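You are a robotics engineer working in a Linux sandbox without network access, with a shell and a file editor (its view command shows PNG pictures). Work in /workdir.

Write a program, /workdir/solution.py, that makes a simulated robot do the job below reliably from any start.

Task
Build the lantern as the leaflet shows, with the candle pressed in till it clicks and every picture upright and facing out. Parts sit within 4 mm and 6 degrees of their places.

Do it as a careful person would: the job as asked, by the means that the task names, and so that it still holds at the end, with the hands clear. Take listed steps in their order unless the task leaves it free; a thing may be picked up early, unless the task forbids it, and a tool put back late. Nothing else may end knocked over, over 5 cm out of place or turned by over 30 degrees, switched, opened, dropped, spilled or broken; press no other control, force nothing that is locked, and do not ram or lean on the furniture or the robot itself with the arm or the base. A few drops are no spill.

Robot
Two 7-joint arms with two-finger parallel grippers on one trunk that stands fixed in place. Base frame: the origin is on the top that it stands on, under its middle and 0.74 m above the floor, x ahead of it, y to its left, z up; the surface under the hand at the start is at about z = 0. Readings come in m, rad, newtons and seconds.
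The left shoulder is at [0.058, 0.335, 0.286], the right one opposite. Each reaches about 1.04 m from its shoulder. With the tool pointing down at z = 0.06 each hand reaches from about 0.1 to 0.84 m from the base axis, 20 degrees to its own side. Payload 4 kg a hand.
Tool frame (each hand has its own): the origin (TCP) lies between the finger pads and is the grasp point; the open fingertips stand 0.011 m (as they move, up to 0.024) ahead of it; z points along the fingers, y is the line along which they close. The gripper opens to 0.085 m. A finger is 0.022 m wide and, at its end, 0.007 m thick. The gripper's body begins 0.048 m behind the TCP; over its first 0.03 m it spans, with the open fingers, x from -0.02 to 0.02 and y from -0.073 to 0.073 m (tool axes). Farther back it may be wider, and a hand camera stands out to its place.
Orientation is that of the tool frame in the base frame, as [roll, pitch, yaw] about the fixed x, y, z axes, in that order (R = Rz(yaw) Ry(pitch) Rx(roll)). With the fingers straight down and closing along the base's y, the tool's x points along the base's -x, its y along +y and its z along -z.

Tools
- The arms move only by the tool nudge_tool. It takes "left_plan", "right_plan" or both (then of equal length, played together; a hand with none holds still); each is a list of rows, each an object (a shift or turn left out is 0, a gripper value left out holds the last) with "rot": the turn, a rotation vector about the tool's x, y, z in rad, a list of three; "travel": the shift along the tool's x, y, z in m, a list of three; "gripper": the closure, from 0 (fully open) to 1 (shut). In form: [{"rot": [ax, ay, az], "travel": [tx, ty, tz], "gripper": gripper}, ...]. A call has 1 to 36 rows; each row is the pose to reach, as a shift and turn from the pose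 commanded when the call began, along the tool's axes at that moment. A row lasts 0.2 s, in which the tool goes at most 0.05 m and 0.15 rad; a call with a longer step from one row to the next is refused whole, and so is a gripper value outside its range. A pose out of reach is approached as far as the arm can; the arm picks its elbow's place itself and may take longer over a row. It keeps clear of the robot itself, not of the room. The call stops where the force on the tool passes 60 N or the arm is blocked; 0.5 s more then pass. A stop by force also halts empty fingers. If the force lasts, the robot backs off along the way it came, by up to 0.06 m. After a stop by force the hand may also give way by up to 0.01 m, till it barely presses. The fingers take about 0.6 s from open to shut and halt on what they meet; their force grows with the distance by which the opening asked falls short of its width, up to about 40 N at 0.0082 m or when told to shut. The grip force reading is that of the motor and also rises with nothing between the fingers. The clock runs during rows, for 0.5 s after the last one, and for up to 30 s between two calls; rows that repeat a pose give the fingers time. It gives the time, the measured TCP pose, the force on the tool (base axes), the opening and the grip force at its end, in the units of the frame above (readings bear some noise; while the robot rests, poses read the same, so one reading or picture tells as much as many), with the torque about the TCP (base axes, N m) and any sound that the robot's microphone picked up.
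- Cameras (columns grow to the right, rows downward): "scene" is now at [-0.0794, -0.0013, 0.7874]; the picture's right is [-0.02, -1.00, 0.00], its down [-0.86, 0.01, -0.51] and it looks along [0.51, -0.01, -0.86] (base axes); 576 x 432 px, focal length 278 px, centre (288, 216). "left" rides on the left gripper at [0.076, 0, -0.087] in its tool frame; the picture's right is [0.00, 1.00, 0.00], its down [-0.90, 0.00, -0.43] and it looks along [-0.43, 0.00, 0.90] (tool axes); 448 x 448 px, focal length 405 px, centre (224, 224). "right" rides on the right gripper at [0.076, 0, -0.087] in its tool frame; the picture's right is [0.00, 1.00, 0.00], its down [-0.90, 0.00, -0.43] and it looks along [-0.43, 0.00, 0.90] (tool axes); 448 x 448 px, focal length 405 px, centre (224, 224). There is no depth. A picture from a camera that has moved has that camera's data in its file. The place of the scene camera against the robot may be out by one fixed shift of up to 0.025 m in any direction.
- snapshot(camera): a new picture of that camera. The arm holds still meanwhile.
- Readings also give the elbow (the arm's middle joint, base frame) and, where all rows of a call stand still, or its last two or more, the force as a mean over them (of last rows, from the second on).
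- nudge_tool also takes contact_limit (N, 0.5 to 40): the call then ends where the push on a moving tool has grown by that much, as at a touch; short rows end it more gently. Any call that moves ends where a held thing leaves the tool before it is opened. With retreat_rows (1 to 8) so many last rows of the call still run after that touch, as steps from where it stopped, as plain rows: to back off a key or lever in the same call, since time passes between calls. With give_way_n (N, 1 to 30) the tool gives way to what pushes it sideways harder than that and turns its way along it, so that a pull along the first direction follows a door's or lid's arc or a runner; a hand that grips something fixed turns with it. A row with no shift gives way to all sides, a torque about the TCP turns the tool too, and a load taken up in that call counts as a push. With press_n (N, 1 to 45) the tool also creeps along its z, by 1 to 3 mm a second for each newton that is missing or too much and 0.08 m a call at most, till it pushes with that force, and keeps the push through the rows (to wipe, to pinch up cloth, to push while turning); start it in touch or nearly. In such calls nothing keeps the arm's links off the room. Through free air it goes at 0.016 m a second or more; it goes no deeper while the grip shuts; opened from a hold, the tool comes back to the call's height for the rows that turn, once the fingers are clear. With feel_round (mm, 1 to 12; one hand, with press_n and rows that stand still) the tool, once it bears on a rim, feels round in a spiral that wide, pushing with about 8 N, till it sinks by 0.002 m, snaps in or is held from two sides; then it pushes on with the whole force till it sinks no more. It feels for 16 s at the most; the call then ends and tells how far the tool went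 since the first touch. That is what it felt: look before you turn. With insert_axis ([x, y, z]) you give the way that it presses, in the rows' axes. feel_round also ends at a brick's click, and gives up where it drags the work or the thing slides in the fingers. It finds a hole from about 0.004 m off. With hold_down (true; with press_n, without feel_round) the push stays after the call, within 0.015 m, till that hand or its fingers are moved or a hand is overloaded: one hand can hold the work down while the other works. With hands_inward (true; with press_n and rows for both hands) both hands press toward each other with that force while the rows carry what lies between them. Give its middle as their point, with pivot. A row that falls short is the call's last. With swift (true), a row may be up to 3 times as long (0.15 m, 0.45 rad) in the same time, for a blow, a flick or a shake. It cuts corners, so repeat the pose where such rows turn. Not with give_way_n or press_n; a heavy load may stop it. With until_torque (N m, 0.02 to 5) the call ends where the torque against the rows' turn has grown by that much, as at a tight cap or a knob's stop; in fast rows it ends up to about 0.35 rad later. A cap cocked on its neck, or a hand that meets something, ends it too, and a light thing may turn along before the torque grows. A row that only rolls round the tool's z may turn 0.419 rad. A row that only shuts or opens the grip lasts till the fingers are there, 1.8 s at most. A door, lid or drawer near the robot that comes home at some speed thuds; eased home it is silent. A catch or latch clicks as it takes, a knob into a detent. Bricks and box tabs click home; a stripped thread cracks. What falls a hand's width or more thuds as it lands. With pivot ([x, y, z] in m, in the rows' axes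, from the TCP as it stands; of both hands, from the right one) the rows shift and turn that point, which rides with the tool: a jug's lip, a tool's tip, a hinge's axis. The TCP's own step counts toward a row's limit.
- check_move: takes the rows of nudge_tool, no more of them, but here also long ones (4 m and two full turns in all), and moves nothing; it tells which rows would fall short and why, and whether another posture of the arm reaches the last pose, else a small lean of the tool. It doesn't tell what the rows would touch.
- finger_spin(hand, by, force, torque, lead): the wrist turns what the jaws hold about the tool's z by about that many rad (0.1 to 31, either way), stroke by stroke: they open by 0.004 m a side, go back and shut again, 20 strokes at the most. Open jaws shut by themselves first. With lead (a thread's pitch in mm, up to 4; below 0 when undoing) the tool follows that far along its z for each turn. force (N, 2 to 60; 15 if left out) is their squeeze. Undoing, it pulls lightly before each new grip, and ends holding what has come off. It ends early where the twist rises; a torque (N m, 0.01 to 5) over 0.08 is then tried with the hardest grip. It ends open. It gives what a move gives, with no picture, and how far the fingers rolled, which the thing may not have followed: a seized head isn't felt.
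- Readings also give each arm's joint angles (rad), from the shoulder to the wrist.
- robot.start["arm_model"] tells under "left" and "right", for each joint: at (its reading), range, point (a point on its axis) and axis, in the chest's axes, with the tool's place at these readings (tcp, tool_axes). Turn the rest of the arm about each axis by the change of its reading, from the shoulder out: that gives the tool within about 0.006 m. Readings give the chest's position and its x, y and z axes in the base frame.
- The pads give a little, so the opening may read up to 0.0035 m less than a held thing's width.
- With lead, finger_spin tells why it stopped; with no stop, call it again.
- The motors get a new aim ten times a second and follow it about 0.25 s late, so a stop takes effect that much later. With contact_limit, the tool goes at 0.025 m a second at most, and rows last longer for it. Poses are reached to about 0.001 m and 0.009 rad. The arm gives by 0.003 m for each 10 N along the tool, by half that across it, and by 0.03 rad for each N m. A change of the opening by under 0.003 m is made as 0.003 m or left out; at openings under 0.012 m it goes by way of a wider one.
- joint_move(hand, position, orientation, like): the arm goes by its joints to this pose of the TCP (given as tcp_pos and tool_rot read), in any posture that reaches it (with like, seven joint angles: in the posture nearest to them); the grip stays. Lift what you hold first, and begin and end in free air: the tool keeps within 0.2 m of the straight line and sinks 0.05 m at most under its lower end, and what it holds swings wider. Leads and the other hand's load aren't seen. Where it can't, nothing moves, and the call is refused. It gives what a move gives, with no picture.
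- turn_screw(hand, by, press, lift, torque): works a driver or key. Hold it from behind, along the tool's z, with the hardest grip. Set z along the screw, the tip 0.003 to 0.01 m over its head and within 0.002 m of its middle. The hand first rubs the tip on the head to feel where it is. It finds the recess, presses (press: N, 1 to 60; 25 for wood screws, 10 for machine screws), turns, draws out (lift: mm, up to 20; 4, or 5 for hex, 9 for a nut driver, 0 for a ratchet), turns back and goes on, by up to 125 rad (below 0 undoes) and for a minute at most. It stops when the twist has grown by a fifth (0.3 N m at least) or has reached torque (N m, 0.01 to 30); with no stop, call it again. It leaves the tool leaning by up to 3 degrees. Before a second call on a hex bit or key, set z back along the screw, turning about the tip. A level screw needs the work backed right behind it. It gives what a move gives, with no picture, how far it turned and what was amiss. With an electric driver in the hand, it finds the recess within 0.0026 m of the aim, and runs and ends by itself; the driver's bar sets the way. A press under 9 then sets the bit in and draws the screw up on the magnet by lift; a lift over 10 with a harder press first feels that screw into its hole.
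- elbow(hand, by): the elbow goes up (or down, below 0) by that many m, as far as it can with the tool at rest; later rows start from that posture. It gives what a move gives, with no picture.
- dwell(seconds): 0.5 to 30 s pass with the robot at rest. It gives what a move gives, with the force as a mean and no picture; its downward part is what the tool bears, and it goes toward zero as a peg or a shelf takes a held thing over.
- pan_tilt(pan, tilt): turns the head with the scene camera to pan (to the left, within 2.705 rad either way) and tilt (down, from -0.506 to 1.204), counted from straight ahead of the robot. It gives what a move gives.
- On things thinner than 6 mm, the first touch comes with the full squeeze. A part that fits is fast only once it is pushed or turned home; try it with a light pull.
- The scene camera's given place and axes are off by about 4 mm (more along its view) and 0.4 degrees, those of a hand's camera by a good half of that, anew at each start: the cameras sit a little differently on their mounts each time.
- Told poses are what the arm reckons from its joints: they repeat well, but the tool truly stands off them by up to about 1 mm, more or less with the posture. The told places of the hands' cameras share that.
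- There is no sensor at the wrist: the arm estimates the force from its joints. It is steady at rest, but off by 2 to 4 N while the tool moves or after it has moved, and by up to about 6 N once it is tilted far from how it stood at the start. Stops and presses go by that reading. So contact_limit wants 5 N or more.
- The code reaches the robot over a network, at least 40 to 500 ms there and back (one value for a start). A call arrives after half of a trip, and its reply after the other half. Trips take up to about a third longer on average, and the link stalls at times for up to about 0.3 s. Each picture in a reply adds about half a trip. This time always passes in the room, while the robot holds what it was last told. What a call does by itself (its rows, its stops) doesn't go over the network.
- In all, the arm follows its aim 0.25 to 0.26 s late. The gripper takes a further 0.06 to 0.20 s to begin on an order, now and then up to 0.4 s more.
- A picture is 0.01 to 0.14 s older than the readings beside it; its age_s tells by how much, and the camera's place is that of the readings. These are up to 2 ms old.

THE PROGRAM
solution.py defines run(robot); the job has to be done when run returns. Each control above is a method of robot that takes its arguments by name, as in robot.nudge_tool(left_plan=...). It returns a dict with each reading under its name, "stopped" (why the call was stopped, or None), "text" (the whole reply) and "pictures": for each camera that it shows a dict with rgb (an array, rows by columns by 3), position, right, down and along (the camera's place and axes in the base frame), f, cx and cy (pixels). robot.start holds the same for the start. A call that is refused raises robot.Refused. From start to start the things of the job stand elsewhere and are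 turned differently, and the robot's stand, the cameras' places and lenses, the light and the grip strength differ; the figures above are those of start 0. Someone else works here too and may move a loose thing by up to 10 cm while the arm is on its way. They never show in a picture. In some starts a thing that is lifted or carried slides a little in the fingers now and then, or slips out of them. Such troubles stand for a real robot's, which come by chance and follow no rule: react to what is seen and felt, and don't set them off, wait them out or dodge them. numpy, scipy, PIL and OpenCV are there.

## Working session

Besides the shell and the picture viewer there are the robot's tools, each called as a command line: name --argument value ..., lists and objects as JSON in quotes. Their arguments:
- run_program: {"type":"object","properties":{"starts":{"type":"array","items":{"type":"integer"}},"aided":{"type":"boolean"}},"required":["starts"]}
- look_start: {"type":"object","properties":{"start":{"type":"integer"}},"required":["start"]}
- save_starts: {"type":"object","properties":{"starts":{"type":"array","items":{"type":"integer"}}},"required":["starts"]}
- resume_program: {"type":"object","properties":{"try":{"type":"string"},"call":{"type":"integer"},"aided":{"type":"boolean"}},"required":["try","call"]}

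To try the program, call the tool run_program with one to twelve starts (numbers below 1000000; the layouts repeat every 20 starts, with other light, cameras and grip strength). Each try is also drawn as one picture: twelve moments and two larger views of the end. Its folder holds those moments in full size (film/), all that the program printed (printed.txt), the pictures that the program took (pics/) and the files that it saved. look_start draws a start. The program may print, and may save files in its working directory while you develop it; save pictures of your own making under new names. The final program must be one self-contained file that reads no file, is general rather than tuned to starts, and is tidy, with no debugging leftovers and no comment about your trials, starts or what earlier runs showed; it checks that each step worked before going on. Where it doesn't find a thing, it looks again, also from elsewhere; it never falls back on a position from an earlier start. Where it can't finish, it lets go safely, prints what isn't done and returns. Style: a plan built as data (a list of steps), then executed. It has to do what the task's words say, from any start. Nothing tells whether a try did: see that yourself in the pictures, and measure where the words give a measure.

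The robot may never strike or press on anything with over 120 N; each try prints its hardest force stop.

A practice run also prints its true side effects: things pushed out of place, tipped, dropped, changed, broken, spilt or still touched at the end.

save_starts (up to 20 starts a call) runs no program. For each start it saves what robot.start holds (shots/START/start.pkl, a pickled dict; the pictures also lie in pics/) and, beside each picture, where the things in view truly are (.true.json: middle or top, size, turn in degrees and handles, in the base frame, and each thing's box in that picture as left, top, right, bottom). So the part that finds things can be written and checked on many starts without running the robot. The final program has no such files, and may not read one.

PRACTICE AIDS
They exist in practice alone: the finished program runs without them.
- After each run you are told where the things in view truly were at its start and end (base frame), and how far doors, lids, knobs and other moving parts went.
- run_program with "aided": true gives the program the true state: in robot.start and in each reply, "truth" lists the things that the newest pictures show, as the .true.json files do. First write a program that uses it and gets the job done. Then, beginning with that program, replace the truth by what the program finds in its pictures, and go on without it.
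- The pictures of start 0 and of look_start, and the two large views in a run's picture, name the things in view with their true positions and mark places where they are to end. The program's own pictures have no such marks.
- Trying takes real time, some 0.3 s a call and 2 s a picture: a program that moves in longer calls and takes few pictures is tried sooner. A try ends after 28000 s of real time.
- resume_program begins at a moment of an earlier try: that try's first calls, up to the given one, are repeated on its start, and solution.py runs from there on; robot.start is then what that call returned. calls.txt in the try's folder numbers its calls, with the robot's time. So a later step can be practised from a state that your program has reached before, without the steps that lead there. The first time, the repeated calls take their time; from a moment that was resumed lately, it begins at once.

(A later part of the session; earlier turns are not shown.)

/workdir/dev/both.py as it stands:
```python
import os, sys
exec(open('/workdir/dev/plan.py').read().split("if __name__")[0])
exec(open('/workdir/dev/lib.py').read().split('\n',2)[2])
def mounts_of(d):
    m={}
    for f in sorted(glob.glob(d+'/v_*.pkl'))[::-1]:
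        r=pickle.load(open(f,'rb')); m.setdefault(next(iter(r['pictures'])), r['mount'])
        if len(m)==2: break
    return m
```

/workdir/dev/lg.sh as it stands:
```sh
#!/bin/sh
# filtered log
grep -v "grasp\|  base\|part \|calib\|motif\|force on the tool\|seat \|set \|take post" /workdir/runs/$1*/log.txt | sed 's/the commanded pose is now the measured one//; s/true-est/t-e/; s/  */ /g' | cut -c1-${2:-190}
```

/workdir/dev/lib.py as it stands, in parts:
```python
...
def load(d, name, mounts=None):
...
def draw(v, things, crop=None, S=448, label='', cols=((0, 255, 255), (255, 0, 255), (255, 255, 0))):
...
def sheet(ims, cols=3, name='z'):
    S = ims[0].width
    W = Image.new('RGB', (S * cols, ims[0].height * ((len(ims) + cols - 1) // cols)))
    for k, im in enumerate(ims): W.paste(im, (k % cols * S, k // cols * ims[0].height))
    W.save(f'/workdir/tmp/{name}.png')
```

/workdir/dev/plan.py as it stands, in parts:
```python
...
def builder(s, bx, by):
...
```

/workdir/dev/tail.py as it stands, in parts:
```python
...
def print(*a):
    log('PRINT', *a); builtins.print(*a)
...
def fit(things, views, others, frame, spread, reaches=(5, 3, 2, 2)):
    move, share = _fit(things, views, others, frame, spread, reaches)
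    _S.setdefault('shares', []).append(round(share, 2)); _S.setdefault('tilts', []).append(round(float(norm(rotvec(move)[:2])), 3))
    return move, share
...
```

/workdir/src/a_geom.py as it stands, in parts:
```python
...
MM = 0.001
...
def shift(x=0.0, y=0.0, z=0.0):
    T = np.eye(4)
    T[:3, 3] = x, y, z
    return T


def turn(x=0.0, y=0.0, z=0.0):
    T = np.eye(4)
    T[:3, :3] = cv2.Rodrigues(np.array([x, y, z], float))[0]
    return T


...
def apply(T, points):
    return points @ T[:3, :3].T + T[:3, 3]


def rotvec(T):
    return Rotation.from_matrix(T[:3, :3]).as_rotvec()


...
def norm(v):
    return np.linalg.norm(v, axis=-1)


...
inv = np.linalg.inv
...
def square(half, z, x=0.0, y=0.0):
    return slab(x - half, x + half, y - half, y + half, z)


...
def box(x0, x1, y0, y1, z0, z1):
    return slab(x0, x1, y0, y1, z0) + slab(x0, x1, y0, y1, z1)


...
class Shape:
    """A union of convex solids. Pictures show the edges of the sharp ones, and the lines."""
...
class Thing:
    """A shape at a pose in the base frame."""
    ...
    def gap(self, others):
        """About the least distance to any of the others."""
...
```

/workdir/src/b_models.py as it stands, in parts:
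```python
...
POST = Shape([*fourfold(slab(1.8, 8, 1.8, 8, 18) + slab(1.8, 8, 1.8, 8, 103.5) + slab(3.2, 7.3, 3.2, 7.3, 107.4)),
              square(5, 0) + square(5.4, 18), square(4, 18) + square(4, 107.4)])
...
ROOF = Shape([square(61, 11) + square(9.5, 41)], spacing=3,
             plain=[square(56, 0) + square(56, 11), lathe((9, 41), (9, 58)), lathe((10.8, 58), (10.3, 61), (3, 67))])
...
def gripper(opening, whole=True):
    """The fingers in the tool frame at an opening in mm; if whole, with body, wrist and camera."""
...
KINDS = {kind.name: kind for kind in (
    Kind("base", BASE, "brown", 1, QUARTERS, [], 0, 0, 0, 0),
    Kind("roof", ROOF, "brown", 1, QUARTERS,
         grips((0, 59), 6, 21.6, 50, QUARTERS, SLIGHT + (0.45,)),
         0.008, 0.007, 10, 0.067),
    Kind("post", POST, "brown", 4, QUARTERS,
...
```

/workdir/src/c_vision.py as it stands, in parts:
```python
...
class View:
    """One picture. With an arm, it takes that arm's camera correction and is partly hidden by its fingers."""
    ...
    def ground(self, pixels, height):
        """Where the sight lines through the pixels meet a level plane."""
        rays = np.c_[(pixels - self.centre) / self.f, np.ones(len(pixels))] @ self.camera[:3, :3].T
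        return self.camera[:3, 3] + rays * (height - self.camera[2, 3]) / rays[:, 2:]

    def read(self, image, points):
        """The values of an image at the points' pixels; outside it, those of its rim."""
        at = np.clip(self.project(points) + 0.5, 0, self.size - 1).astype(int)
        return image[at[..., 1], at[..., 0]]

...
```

```bash
cd /workdir; dev/lg.sh 016_start2 | head -64
```

```text
 98.0 board [295.1 -40.6 -1.1] r[-0.001 -0.002 -0.002]
 140.7 take candle left 016 [0.69, 0.69] head 1.57 lean 0.0 final w 0.0381 44.5 [210.2 100.4 9.1] r[ 0. 0.001 -0.001] | t-e [-0.3 -0.4 -0.1] tilt 0 yaw -90.0
 146.8 DROP candle row 0 at [235.3 53.8 91.7] 0.0
 146.8 PRINT candle: the candle slipped out of the left hand.
 178.4 found candle 023 0.83 [203.6 92. 26.9] r[ 0.571 -1.484 0.577] up [-0.74 -0.67 0.01] x [0.01 0.01 1. ] True | t-e [-0.3 0.5 -0.2] tilt 90 yaw -48.0 39
 203.4 take candle left 024 [0.74, 0.74] head 0.74 lean 0.01 w 0.0376 44.7 [203.4 92. 27.3] r[ 0.572 -1.488 0.575] | t-e [-0.1 0.4 -0.4] tilt 90 yaw -48.0
 286.6 PRINT candle: the hands could not pass the candle over.
 302.6 nudge_tool stopped in row 5 (left hand): the arm was blocked (forearm on something outside); the commanded pose is now th []
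 303.8 nudge_tool None ['heard: thud']
 306.2 PUT BACK
 350.0 found candle 039 0.83 [ 356.5 -274.6 26.9] r[-1.43 -1.039 -1.441] up [0.31 0.95 0.01] x [-0. -0.01 1. ] True | t-e [ 0.5 0.9 -0.1] tilt 90 yaw -18.0 45
 350.0 PRINT candle: no hand can get at the candle.
 441.2 found candle 048 0.89 [ 356.5 -274.7 26.6] r[-1.428 -1.036 -1.444] up [0.31 0.95 0.01] x [-0. -0.01 1. ] True | t-e [0.5 1. 0.1] tilt 90 yaw -18.0 82
 441.2 PRINT candle: no hand can get at the candle.
 530.3 found candle 057 0.88 [ 356.6 -274.6 26.8] r[-1.433 -1.047 -1.433] up [ 0.3 0.95 -0. ] x [0. 0. 1.] True | t-e [0.5 0.8 0.2] tilt 90 yaw -18.0 82
 530.3 PRINT candle: no hand can get at the candle.
 536.4 PRINT SKIP candle failed 5 times
 698.9 take panel right 078 [0.9, 0.9] head 1.57 lean 0.03 final w 0.0029 39.1 [ 344.6 -200.9 8.1] r[-0.049 -0.001 -3.14 ] | t-e [ 0.1 0.9 -0.1] tilt 2 yaw -90.0
 705.8 nudge_tool None ['heard: thud']
 708.1 DROP panel row 13 at [ 336. -103.8 221.8] 0.0
 708.1 PRINT back panel: the panel slipped out of the right hand.
 755.6 found panel 085 0.86 [ 337.9 -112.3 10. ] r[ 0.894 1.087 -1.226] up [ 0.15 -0.95 0.27] x [ 0. -0.27 -0.96] False | t-e [0.5 1.2 0.4] tilt 75 yaw 8.0 51
 787.5 PRINT back panel: the fingers missed the panel.
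 834.0 found panel 092 0.85 [ 350.9 -195.9 33.8] r[-1.518 1.338 1.188] up [-0.15 0.95 -0.26] x [ 0.01 -0.27 -0.96] False | t-e [ 0.7 1. -0.1] tilt 75 yaw 8.0 52
 856.3 PRINT back panel: the fingers missed the panel.
 909.1 found panel 099 0.84 [ 337.9 -112.3 10. ] r[ 0.896 1.09 -1.225] up [ 0.15 -0.95 0.26] x [ 0. -0.26 -0.96] False | t-e [0.5 1.2 0.4] tilt 75 yaw 8.0 60
 942.1 PRINT back panel: the fingers missed the panel.
 988.1 found panel 106 0.83 [ 350.9 -195.8 33.8] r[-1.517 1.345 1.191] up [-0.15 0.95 -0.27] x [ 0.01 -0.27 -0.96] False | t-e [ 0.7 1. -0. ] tilt 75 yaw 8.0 53
1010.6 PRINT back panel: the fingers missed the panel.
1012.4 PRINT SKIP back panel failed 5 times
1029.6 take panel right 108 [0.88, 0.88] head -1.57 lean 0.13 final w 0.0029 40.0 [ 214.2 -200.7 8.1] r[-0.054 -0.003 -3.14 ] | t-e [ 0.3 0.7 -0.1] tilt 2 yaw -90.0
1038.6 DROP panel row 13 at [284.7 1. 221.7] 0.0
1038.6 PRINT left panel: the panel slipped out of the right hand.
1064.7 framed True [0.83, 0.75] [0.002, 0.001]
1095.6 take panel right 114 [0.9, 0.9] head 1.58 lean 0.03 final w 0.0029 39.5 [ 344.6 -326. 8.1] r[-0.048 -0.006 -3.14 ] | t-e [ 1. 0.8 -0.1] tilt 2 yaw -90.0
1101.6 nudge_tool None ['heard: thud']
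1103.7 DROP panel row 9 at [ 295.2 -119.2 222. ] 0.0
1103.7 PRINT right panel: the panel slipped out of the right hand.
1155.9 found panel 121 0.81 [284.8 -97.8 44.9] r[ 1.078 -1.293 -1.084] up [-1. 0.01 -0. ] x [-0.01 -0.98 0.17] True | t-e [-0.8 -0.5 0.2] tilt 90 yaw 90.0 61
1155.9 PRINT right panel: no hand can get at the panel.
1235.9 found panel 131 0.81 [284.9 -97.8 45.5] r[ 1.081 -1.292 -1.084] up [-1. 0.01 -0. ] x [-0.01 -0.99 0.17] True | t-e [-0.9 -0.4 -0.3] tilt 90 yaw 90.0 50
1235.9 PRINT right panel: no hand can get at the panel.
1314.2 found panel 141 0.8 [284.8 -97.9 45.8] r[ 1.082 -1.292 -1.085] up [-1. 0.01 -0. ] x [-0.01 -0.99 0.17] True | t-e [-0.8 -0.4 -0.7] tilt 90 yaw 90.0 56
1314.2 PRINT right panel: no hand can get at the panel.
1393.0 found panel 151 0.8 [284.7 -97.7 45.1] r[ 1.08 -1.29 -1.084] up [-1. 0. -0.] x [-0. -0.99 0.17] True | t-e [-0.7 -0.5 -0. ] tilt 90 yaw 90.0 57
1393.0 PRINT right panel: no hand can get at the panel.
1403.1 PRINT SKIP right panel failed 5 times
1415.7 take panel left 152 [0.66, 0.66] head 1.57 lean 0.03 final w 0.0029 39.7 [ 215.6 -325.2 8.4] r[-0.051 -0.008 -3.141] | t-e [-0.1 0. -0.4] tilt 2 yaw -90.0
1420.3 SHORT left hand out of reach, approached as far as the arm can: row 6 (row 6: joint 4 at its end (1 is at the shoulder); short by 0.02 m and 0.0 rad)
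1420.3 PRINT front panel: the left arm fell short: out of reach.
1421.2 SHORT left hand out of reach, approached as far as the arm can: row 1 (row 1: joint 4 at its end (1 is at the shoulder); short by 0.022 m and 0.0 rad)
1421.2 PRINT While clearing the hands, the left arm fell short: out of reach.
1421.2 PRINT front panel: the left arm cannot reach there.
1422.6 SHORT left hand out of reach, approached as far as the arm can: row 1 (row 1: joint 4 at its end (1 is at the shoulder); short by 0.021 m and 0.0 rad)
1422.6 PRINT While clearing the hands, the left arm fell short: out of reach.
1422.6 PRINT front panel: the left arm cannot reach there.
1424.2 SHORT left hand out of reach, approached as far as the arm can: row 1 (row 1: joint 4 at its end (1 is at the shoulder); short by 0.019 m and 0.0 rad)
1424.2 PRINT While clearing the hands, the left arm fell short: out of reach.
1425.8 SHORT left hand out of reach, approached as far as the arm can: row 1 (row 1: joint 4 at its end (1 is at the shoulder); short by 0.018 m and 0.0 rad)
1425.8 PRINT front panel: the left arm fell short: out of reach.
1426.6 SHORT left hand out of reach, approached as far as the arm can: row 1 (row 1: joint 4 at its end (1 is at the shoulder); short by 0.017 m and 0.0 rad)
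1426.6 PRINT While clearing the hands, the left arm fell short: out of reach.
1426.6 PRINT front panel: the left arm cannot reach there.
1428.5 SHORT left hand out of reach, approached as far as the arm can: row 1 (row 1: joint 4 at its end (1 is at the shoulder); short by 0.015 m and 0.0 rad)
```

```bash
cd /workdir; dev/lg.sh 016_start3 170 | grep -v "no hand\|nowhere" | head -50; echo; dev/lg.sh 016_start5 170 | head -32
```

```text
 104.0 board [ 344.3 -139.9 -1.5] r[-0. -0. -0.003]
 145.8 take candle left 016 [0.59, 0.59] head 1.57 lean 0.0 final w 0.0381 42.3 [260. 0.5 9.7] r[0.002 0.002 0.001] | t-e [-0.1 -0.4 -0.7] tilt 0 yaw -90.0
 152.6 DROP candle row 4 at [ 334.9 -139.8 90.8] 0.0
 152.6 PRINT candle: the candle slipped out of the left hand.
 226.4 found candle 027 0.9 [277.7 -56.2 28.1] r[-0.589 -1.5 -0.583] up [-0.73 0.68 -0.01] x [-0.01 0.01 1. ] True | t-e [ 0.4 -0.5 -0.9] tilt 90 yaw -133.0 62
 262.4 take candle right 028 [0.64, 0.65] head 2.39 lean 0.58 final w 0.0375 42.8 [276.6 -56.8 28.3] r[-0.589 -1.494 -0.586] | t-e [ 1.4 0.1 -1.2] tilt 90 yaw -133.0
 307.0 LANTERN FOUND [ 334.6 -140. 8. ] r[0. 0. 0.001]
 490.1 take panel right 057 [0.79, 0.79] head 1.57 lean 0.03 final w 0.0027 37.7 [ 394. -300.5 8.2] r[0.055 0.002 3.14 ] | t-e [ 0.5 0.5 -0.2] tilt 2 yaw -90.0
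 498.7 nudge_tool None ['heard: thud']
 500.8 DROP panel row 19 at [ 380.4 -165.9 221.5] 0.0
 500.8 PRINT back panel: the panel slipped out of the right hand.
 544.1 found panel 064 0.84 [ 460.8 -103.4 9.6] r[ 1.692 -0.813 1.678] up [ 0.62 -0.78 -0.01] x [ 0.01 -0. 1. ] False | t-e [ 0.8 -0.2 0.7] tilt 90 yaw -141.0 49
 592.2 found panel 070 0.88 [ 461.2 -103.3 9.7] r[ 1.688 -0.815 1.681] up [ 0.62 -0.78 -0. ] x [ 0. -0. 1.] False | t-e [ 0.5 -0.2 0.4] tilt 90 yaw -141.0 51
 639.9 found panel 076 0.82 [ 515.8 -172.4 8.5] r[-1.689 0.806 1.677] up [-0.62 0.78 -0. ] x [ 0.01 0. -1. ] False | t-e [ 0.6 -0.1 1.7] tilt 90 yaw -141.0 45
 687.5 found panel 082 0.88 [ 515.7 -172.1 9.1] r[-1.682 0.811 1.685] up [-0.62 0.78 0. ] x [-0. 0. -1.] False | t-e [ 0.6 -0.3 0.8] tilt 90 yaw -141.0 45
 698.3 PRINT SKIP back panel failed 5 times
 709.2 take panel right 083 [0.83, 0.83] head -1.57 lean 0.25 final w 0.0027 37.7 [ 264.2 -299.6 8.3] r[0.051 0.005 3.14 ] | t-e [ 0.4 -0.6 -0.3] tilt 2 yaw -90.0
 713.3 nudge_tool None ['heard: thud']
 715.6 DROP panel row 0 at [ 277.7 -267.3 221.5] 0.0
 715.6 PRINT left panel: the panel slipped out of the right hand.
 761.5 found panel 090 0.85 [ 315.4 -298. 12. ] r[-1.699 -0.689 -1.99 ] up [0.77 0.62 0.12] x [-0.15 -0.01 0.99] True | t-e [0.6 0.6 0.5] tilt 83 yaw -52.0 51
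 796.8 take panel left 091 [0.72, 0.72] head 0.67 lean 0.14 w 0.0745 43.0 [ 316.6 -297.7 12.3] r[-1.699 -0.691 -1.986] | t-e [-0.5 0.3 0.3] tilt 83 yaw -52.0
 799.5 nudge_tool stopped in row 4 (left hand): the held thing left the tool; []
 799.5 PRINT left panel: the panel slipped out of the left hand.
 846.0 found panel 097 0.83 [ 314.6 -314.1 12.7] r[-1.695 -0.708 -1.967] up [0.76 0.64 0.11] x [-0.15 -0. 0.99] True | t-e [ 0.9 -0. -0.7] tilt 84 yaw -50.0 59
 872.7 take panel right 098 [0.82, 0.82] head 0.69 lean 0.16 w 0.0748 43.0 [ 314.2 -314.3 12. ] r[-1.689 -0.707 -1.971] | t-e [ 1.4 0.2 -0.2] tilt 84 yaw -50.0
 884.5 PRINT left panel: the hands could not pass the panel over.
 901.0 PUT BACK
 954.3 found panel 105 0.82 [ 313.8 -313.4 12.6] r[-1.702 -0.701 -1.975] up [0.77 0.63 0.11] x [-0.15 -0. 0.99] True | t-e [ 0.5 -0.4 -0.7] tilt 83 yaw -51.0 66
 979.0 take panel right 106 [0.81, 0.81] head 0.68 lean 0.16 w 0.0748 42.6 [ 313.4 -313.5 11.5] r[-1.697 -0.698 -1.977] | t-e [ 0.9 -0.3 0.2] tilt 83 yaw -51.0
 991.0 PRINT left panel: the hands could not pass the panel over.
1009.2 PUT BACK
1062.4 found panel 113 0.79 [ 312.3 -312.2 12.5] r[-1.71 -0.683 -1.988] up [0.78 0.62 0.12] x [-0.15 -0. 0.99] True | t-e [ 1.5 0.1 -0.7] tilt 83 yaw -52.0 60
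1088.7 take panel right 114 [0.82, 0.82] head 0.66 lean 0.16 w 0.0748 42.5 [ 311.7 -312.4 11.4] r[-1.707 -0.683 -1.989] | t-e [2.1 0.2 0.3] tilt 83 yaw -52.0
1101.0 PRINT left panel: the hands could not pass the panel over.
1119.4 PUT BACK
1121.0 PRINT SKIP left panel failed 5 times
1133.1 take panel right 116 [0.39, 0.41] head 1.54 lean 0.02 final w 0.0032 38.1 [ 394.7 -425.2 7.9] r[0.026 0.013 3.098] | t-e [ 3.5 -0.2 0.1] tilt 6 yaw -90.0
1137.7 nudge_tool None ['heard: thud']
1139.7 DROP panel row 0 at [ 386.3 -387.5 221.7] 0.0
1139.7 PRINT right panel: the panel slipped out of the right hand.
3507.6 PRINT SKIP right panel failed 5 times
3527.3 take panel right 385 [0.47, 0.44] head -1.57 lean 0.03 final w 0.0027 37.1 [ 264.1 -425.6 8. ] r[-0.052 -0.006 -3.136] | t-e [3.4 0.5 0. ] tilt 6 yaw -90.0
3535.5 DROP panel row 9 at [ 292.1 -141.6 221.9] 0.0
3535.5 PRINT front panel: the panel slipped out of the right hand.
3606.4 found panel 396 0.82 [ 294.3 -166.9 109.4] r[-0.071 1.202 2.885] up [-0.04 0.71 0.7 ] x [-1. -0. -0.05] True | t-e [ 1.3 -0.4 0.7] tilt 45 yaw -92.0 54
3627.6 take panel right 397 [0.73, 0.73] head -1.59 lean 0.79 final w 0.0027 37.8 [ 294.8 -166.7 109.8] r[-0.075 1.199 2.887] | t-e [ 0.9 -0.5 0.2] tilt 45 yaw -92.0
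3705.5 PRESSED panel
3727.0 framed False [0.35] [0.014, 0.016]
3727.0 PRINT front panel: it does not sit as it should.

 116.6 board [294. -39.4 -1.7] r[ 0.001 -0.002 -0.003]
 161.1 take candle left 017 [0.64, 0.63] head 1.57 lean 0.01 final w 0.0381 31.0 [209.9 100.1 9.4] r[ 0.002 0.003 -0.001] | t-e [ 0. -0. -0.4] tilt 0 yaw -90.0
 169.7 DROP candle row 1 at [247.3 30.2 92. ] 0.0
 169.7 PRINT candle: the candle slipped out of the left hand.
 213.9 found candle 024 0.82 [235.8 73.4 27. ] r[-1.474 -0.994 -1.495] up [0.38 0.93 0.01] x [-0.01 -0.01 1. ] True | t-e [ 0.4 -0.4 -0.4] tilt 90 yaw -22.0 46
 236.8 take candle left 025 [0.57, 0.57] head 1.19 lean 0.02 w 0.0376 30.9 [236. 73.2 27.2] r[-1.474 -0.997 -1.492] | t-e [ 0.3 -0.3 -0.5] tilt 90 yaw -22.0
 283.3 take candle right 027 [0.74, 0.74] head -3.14 lean 0.01 final w 0.0371 31.2 [398.9 -48.7 303.5] r[ 0.01 -0.005 -0. ] | t-e [ 1.3 -1. -0.5] tilt 1 yaw 110.0
 496.6 take panel right 053 [0.87, 0.87] head 1.57 lean 0.03 final w 0.0029 25.5 [ 344.6 -199.5 8.1] r[ 0.052 -0.002 3.139] | t-e [-0. -0.5 -0. ] tilt 2 yaw -90.0
 509.4 DROP panel row 24 at [327.1 -40.1 222.3] 0.0
 509.4 PRINT back panel: the panel slipped out of the right hand.
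 561.8 PRESSED panel
 583.9 framed False [0.29] [0.01, 0.019]
 637.6 found panel 068 0.86 [328.5 -38.1 34.4] r[-0.008 0.003 0.037] up [0. 0.01 1. ] x [ 1. 0.04 -0. ] True | t-e [-0.7 -0.2 -0.4] tilt 1 yaw 92.0 66
 659.6 take panel left 069 [0.72, 0.72] head 1.61 lean 0.01 final w 0.0029 25.7 [328.5 -38.2 34.6] r[-0.008 0.003 0.038] | t-e [-0.7 -0.1 -0.6] tilt 1 yaw 92.0
 678.9 framed True [0.81, 0.85] [0.001, 0.002]
 698.7 take panel right 075 [0.81, 0.81] head -1.57 lean 0.12 final w 0.0029 26.6 [ 214.2 -199. 8.2] r[-0.052 0.004 -3.141] | t-e [ 1.3 -0.9 -0.1] tilt 2 yaw -90.0
 709.1 DROP panel row 13 at [285.9 2.4 221.4] 0.0
 709.1 PRINT left panel: the panel slipped out of the right hand.
 739.0 framed True [0.8, 0.72] [0.001, 0.003]
 771.6 take panel right 081 [0.77, 0.77] head 1.57 lean 0.03 final w 0.0029 25.8 [ 344.4 -324.9 8.2] r[0.057 0.004 3.141] | t-e [ 1. -0.2 -0.1] tilt 2 yaw -90.0
 779.1 nudge_tool None ['heard: thud']
 781.6 DROP panel row 10 at [ 291.4 -100.4 221.5] 0.0
 781.6 PRINT right panel: the panel slipped out of the right hand.
 870.5 found panel 092 0.86 [ 295.7 -117. 8.5] r[-0.347 -0.27 -1.78 ] up [0.09 0.36 0.93] x [-0.21 -0.9 0.37] True | t-e [ 1.4 -1. -0.4] tilt 22 yaw -13.0 61
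 870.5 PRINT right panel: no hand can get at the panel.
 933.6 found panel 098 0.81 [ 296.1 -117.4 8.1] r[-0.346 -0.273 -1.781] up [0.09 0.36 0.93] x [-0.22 -0.9 0.37] True | t-e [ 1.1 -0.7 0.1] tilt 22 yaw -13.0 62
 933.6 PRINT right panel: no hand can get at the panel.
 994.7 found panel 104 0.87 [ 295.8 -117.2 8.1] r[-0.348 -0.272 -1.782] up [0.09 0.36 0.93] x [-0.22 -0.9 0.37] True | t-e [ 1.3 -0.8 0.1] tilt 22 yaw -13.0 53
 994.7 PRINT right panel: no hand can get at the panel.
1055.3 found panel 110 0.79 [ 296.1 -116.4 12. ] r[-0.355 -0.28 -1.779] up [0.09 0.37 0.92] x [-0.21 -0.9 0.38] True | t-e [ 1. -2. -3.6] tilt 22 yaw -13.0 56
1055.3 PRINT right panel: no hand can get at the panel.
1065.0 PRINT SKIP right panel failed 5 times
```

```bash
cd /workdir; cat > dev/show2.py <<'E'
import sys
exec(open('/workdir/dev/lib.py').read())
S = int(os.environ.get('S', 400)); over = int(os.environ.get('O', 0)); cols = int(os.environ.get('C', 4))
ims = []
for a in sys.argv[1:]:
    if 'start' in a: d = '/workdir/runs/' + a; continue
    v = load(d, a.zfill(3))
    things = [Thing(KINDS[k].shape, T) for k, T in v.reply.get('things', []) if k in KINDS] if over else []
    ims.append(draw(v, things, None, S, d[-10:] + ' ' + a + ' ' + v.cam + ' ' + v.reply['why']))
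sheet(ims, cols)
E
S=330 C=4 python dev/show2.py 016_start1 083 113 163 185 016_start2 038 084 086 120 016_start1 166 167 016_start2 025 026
```

```text
(no output)
```

View /workdir/tmp/z.png

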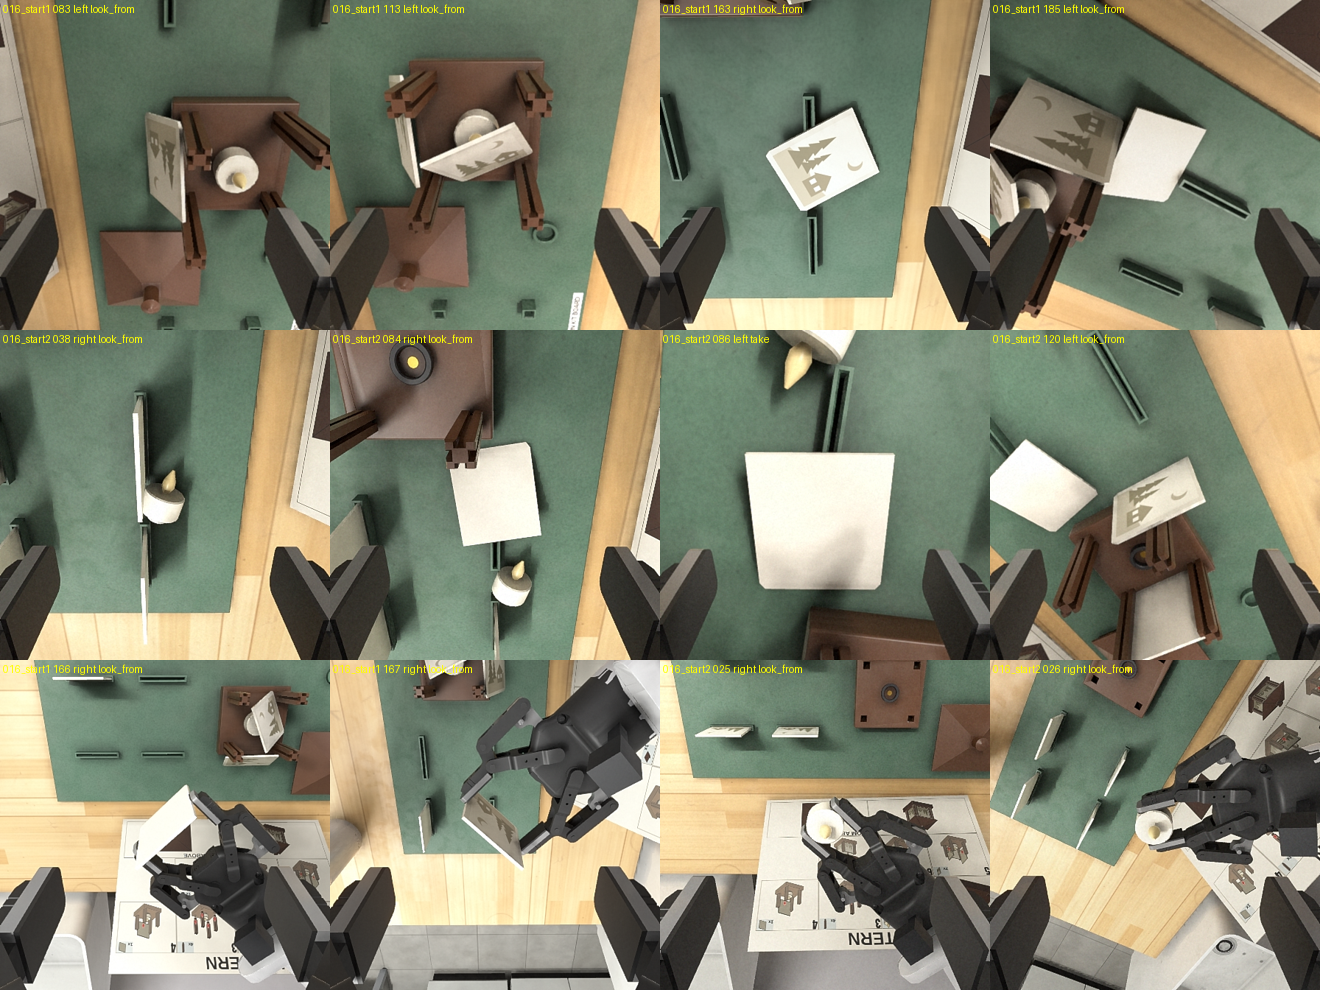

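```bash
cd /workdir; grep -A8 "DROP roof" runs/016_start3/log.txt | cut -c1-200; grep -A6 "755.6 found" runs/016_start2/log.txt | cut -c1-260; python - <<'E'
import json,glob,numpy as np
for s in range(20):
    try: j=json.load(open(f'/workdir/shots/{s}/pics/000_scene.true.json'))
    except Exception as e: continue
    j=j if isinstance(j,list) else j.get('things',j)
    L=[o for o in j if 'leaflet' in o['name']]; B=[o for o in j if 'board' in o['name']]
    if L and B and s<12: print(s,np.round(np.subtract(L[0]['centre'],B[0]['centre']),3),L[0]['size'],L[0]['yaw'],L[0].get('tilt'),L[0].get('foot_top_z'))
E
ls runs/016_start3/v_* | tail -1
```

```text
3905.5 DROP roof row 3 at [354.5 -94.9 209.1] 0.0
3905.5 PRINT roof: the roof slipped out of the left hand.
3923.5    base 445 [0.78] [0.5 0.4] -0.0056 | true-est [ 0.9 -0.1  0. ] tilt 0 yaw -90.0
3948.6 found roof 448 0.86 [347.3  19.9  59.9] r[-0.123  2.355  0.052] up [ 0.7   0.07 -0.71] x [-0.7  -0.07 -0.71] True | true-est [ 1.2 -0.4 -0.2] tilt 134 yaw 96.0 44
3948.6 PRINT roof: no hand can get at the roof.
3976.3    base 451 [0.65] [-0.  -0.3] -0.0074 | true-est [1.  0.1 0. ] tilt 0 yaw -90.0
4002.3 found roof 454 0.81 [347.4  19.3  60.7] r[-0.128  2.358  0.048] up [ 0.7   0.07 -0.71] x [-0.71 -0.08 -0.7 ] True | true-est [ 1.2  0.3 -0.9] tilt 134 yaw 96.0 47
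4002.3 PRINT roof: no hand can get at the roof.
4031.1    base 457 [0.78] [0.2 0.3] -0.0061 | true-est [ 0.8 -0.1  0. ] tilt 0 yaw -90.0
 755.6 found panel 085 0.86 [ 337.9 -112.3   10. ] r[ 0.894  1.087 -1.226] up [ 0.15 -0.95  0.27] x [ 0.   -0.27 -0.96] False | true-est [0.5 1.2 0.4] tilt 75 yaw 8.0 51
 785.7     nudge_tool stopped in row 4 (left hand): the force on the tool changed by as much as was asked; the commanded pose now li []
 787.5 PRINT back panel: the fingers missed the panel.
 806.0    base 089 [0.83] [-0.2 -0.1] 0.0036 | true-est [0.5 1.3 0. ] tilt 0 yaw -90.0
 834.0    motif [0.   0.06 0.   0.  ]
 834.0 found panel 092 0.85 [ 350.9 -195.9   33.8] r[-1.518  1.338  1.188] up [-0.15  0.95 -0.26] x [ 0.01 -0.27 -0.96] False | true-est [ 0.7  1.  -0.1] tilt 75 yaw 8.0 52
 854.4     nudge_tool stopped in row 4 (right hand): the force on the tool changed by as much as was asked; the commanded pose now l []
0 [ 0.288 -0.003  0.12 ] [0.42, 0.193, 0.265] -89.0 0 [0.0, 0.265]
1 [ 0.288 -0.037  0.12 ] [0.42, 0.193, 0.265] -90.0 0 [0.0, 0.265]
2 [ 0.288 -0.021  0.12 ] [0.42, 0.193, 0.265] -88.0 0 [0.0, 0.265]
3 [ 0.293 -0.004  0.12 ] [0.42, 0.193, 0.265] -90.0 0 [0.0, 0.265]
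4 [ 0.286 -0.03   0.12 ] [0.42, 0.193, 0.265] -92.0 0 [0.0, 0.265]
5 [ 0.264 -0.058  0.12 ] [0.42, 0.193, 0.265] -90.0 0 [0.0, 0.265]
6 [ 0.282 -0.063  0.12 ] [0.42, 0.193, 0.265] -93.0 0 [0.0, 0.265]
7 [ 0.29 -0.09  0.12] [0.42, 0.193, 0.265] -90.0 0 [0.0, 0.265]
8 [ 0.265 -0.089  0.12 ] [0.42, 0.193, 0.265] -90.0 0 [0.0, 0.265]
9 [ 0.272 -0.107  0.12 ] [0.42, 0.193, 0.265] -91.0 0 [0.0, 0.265]
10 [0.28 0.   0.12] [0.42, 0.193, 0.265] -90.0 0 [0.0, 0.265]
11 [0.28 0.   0.12] [0.42, 0.193, 0.265] -90.0 0 [0.0, 0.265]
runs/016_start3/v_466.pkl
```

```bash
cd /workdir; grep "found roof" runs/016_start2/log.txt | cut -c1-200; S=448 C=3 O=1 python dev/show2.py 016_start3 452 453 454 016_start2 086 093 100
```

```text
(no output)
```

View /workdir/tmp/z.png

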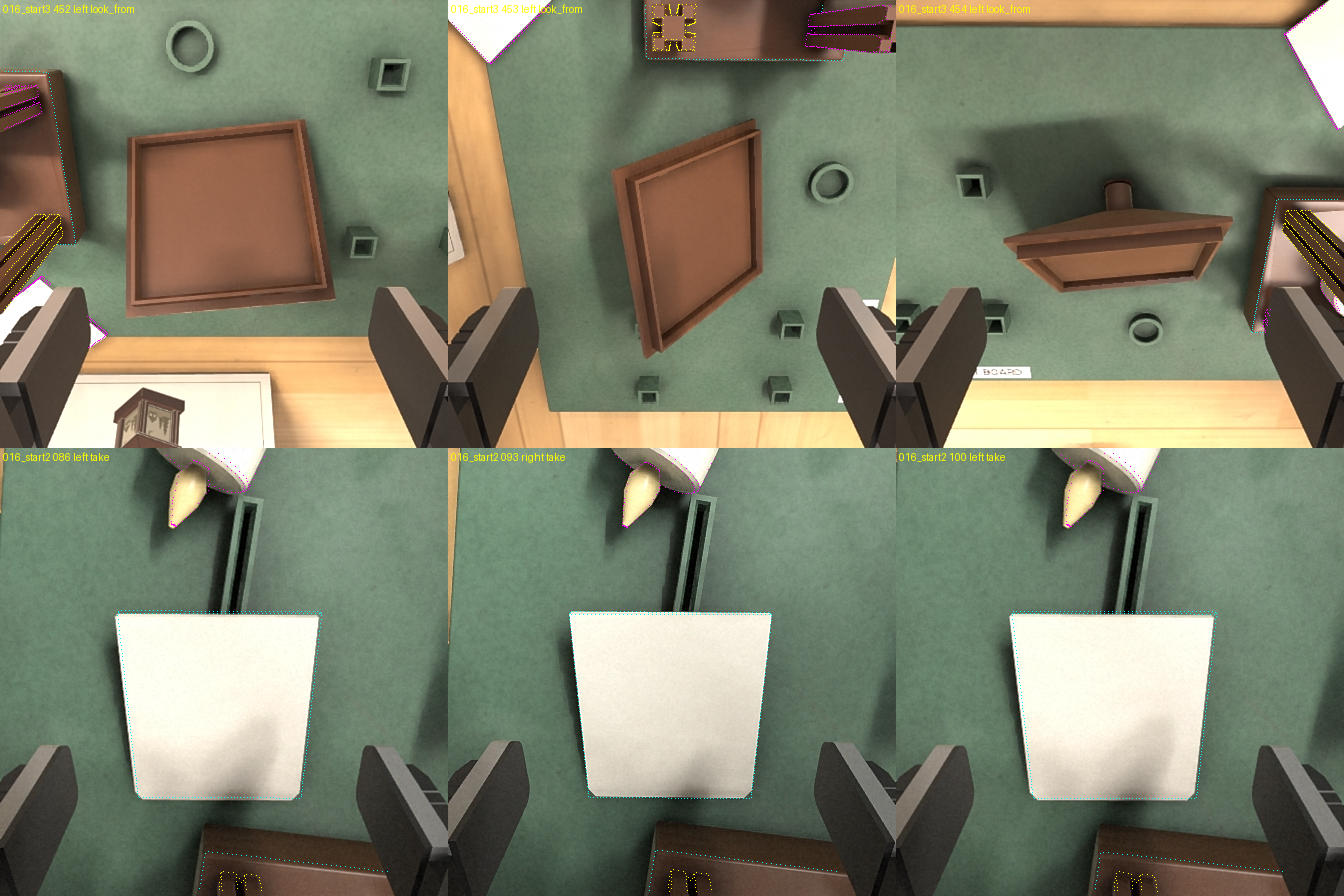

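```bash
cd /workdir; cat > tmp/q.py <<'E'
exec(open('/workdir/dev/both.py').read())
for n in ('086','093'):
    v=load('runs/016_start2',n); T=v.tool; print(T.round(3), v.arm.opening)
    th=[(k,Thing(KINDS[k].shape,P)) for k,P in v.reply['things'] if k in KINDS]
    for d in (30,40,45,50,55):
        h=Thing(gripper(83),T@shift(z=d*MM)); print(d,[(k,round(h.gap([t])*1000,1)) for k,t in th if h.gap([t])<0.02])
    for k,t in th:
        if k=='post': print((apply(inv(T@shift(z=0.04))@t.pose,np.array([0,0,0.107]))*1000).round())
E
python tmp/q.py; grep -n "78[0-9]\.[0-9] s" runs/016_start2/calls.txt
```

```text
[[ 0.153 -0.988  0.006  0.346]
 [-0.952 -0.148 -0.266 -0.149]
 [ 0.264  0.035 -0.964  0.085]
 [ 0.     0.     0.     1.   ]] 0.0836
30 [('post', np.float64(1.2)), ('panel', np.float64(19.7))]
40 [('post', np.float64(1.3)), ('panel', np.float64(9.7))]
45 [('post', np.float64(1.3)), ('panel', np.float64(4.7))]
50 [('post', np.float64(1.3)), ('panel', np.float64(3.8))]
55 [('post', np.float64(1.3)), ('panel', np.float64(3.8))]
[-68.  94. -95.]
[-56.  11. -95.]
[-148.   81. -117.]
[-136.   -2. -117.]
[[ 0.153 -0.988  0.008  0.346]
 [-0.953 -0.149 -0.264 -0.15 ]
 [ 0.262  0.032 -0.965  0.085]
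 [ 0.     0.     0.     1.   ]] 0.085
30 [('post', np.float64(1.5)), ('panel', np.float64(19.3))]
40 [('post', np.float64(1.5)), ('panel', np.float64(9.4))]
45 [('post', np.float64(1.5)), ('panel', np.float64(4.4))]
50 [('post', np.float64(1.5)), ('panel', np.float64(3.8))]
55 [('post', np.float64(1.5)), ('panel', np.float64(3.8))]
[-69.  93. -95.]
[-56.  10. -94.]
[-149.   81. -117.]
[-136.   -2. -116.]
304:304 780.0 s joint_move
305:305 781.4 s nudge_tool
306:306 783.2 s nudge_tool
307:307 783.3 s snapshot
308:308 784.2 s nudge_tool
309:309 785.7 s nudge_tool
310:310 786.5 s nudge_tool
311:311 787.5 s nudge_tool
312:312 789.3 s nudge_tool
```

```bash
cd /workdir; cat > tmp/q.py <<'E'
exec(open('/workdir/dev/both.py').read())
import json
j=json.load(open('runs/015_start19/pics/003_scene.json')); j['rgb']=np.array(Image.open('runs/015_start19/pics/003_scene.png').convert('RGB'))
v=View(j); print(v.ground(np.array([[370,97.]]),0.265), v.ground(np.array([[359,191.]]),0.0), 'scene offset approx (-0.017,+0.012)')
b=builder(0,.345,-.04); print(b.arms[0].limits.T)
d='runs/016_start3'
vs=[load(d,n) for n in ('452','453','454')]
P=shift(.3474,.0193,.0607)@turn(-0.128,2.358,0.048)
m,s=fit([Thing(ROOF,P)],vs,[],P,[0.002]*3+[0.02]*3); P=m@P; print(s)
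sk=Shape(plain=[box(-1,1,-1,1,0,1)],lines=[square(56,0),square(53,0),square(61,11)],spacing=3)
ims=[draw(v,[Thing(sk,P)],(c[0],c[1],140),520) for v,c in zip((vs[0],vs[0],vs[1]),((180,180),(280,270),(220,290)))]
sheet(ims,3)
# is_framed on good look-round views
d='runs/016_start5'
for ns in (('087','088','089'),('090','091','092'),('096','097','098')):
    vs=[load(d,n) for n in ns]; th=[Thing(KINDS[k].shape,T) for k,T in vs[0].reply['things'] if k in KINDS]
    out=[]
    for post in [t for t in th if t.shape is POST]:
        move, share = fit([post], vs, [t for t in th if t is not post], post.pose, [0.0005] * 3 + [0.03] * 3, (10, 7, 5, 3, 2))
        out.append((round(share,2), round(float(norm(rotvec(move)[:2])),3)))
    print(ns,out)
E
python tmp/q.py
```

```text
[[ 0.608 -0.236  0.265]] [[ 0.468 -0.245  0.   ]] scene offset approx (-0.017,+0.012)
[[-3.054 -2.199 -3.054  0.035 -3.054 -2.042 -3.054]
 [ 3.054  2.199  3.054  2.531  3.054  2.042  3.054]]
0.7564506976701677
('087', '088', '089') [(0.8, 0.003), (0.71, 0.017), (0.87, 0.003), (0.74, 0.003)]
('090', '091', '092') [(0.77, 0.006), (0.67, 0.009), (0.84, 0.005), (0.68, 0.002)]
('096', '097', '098') [(0.72, 0.004), (0.63, 0.01), (0.82, 0.004), (0.67, 0.003)]
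```

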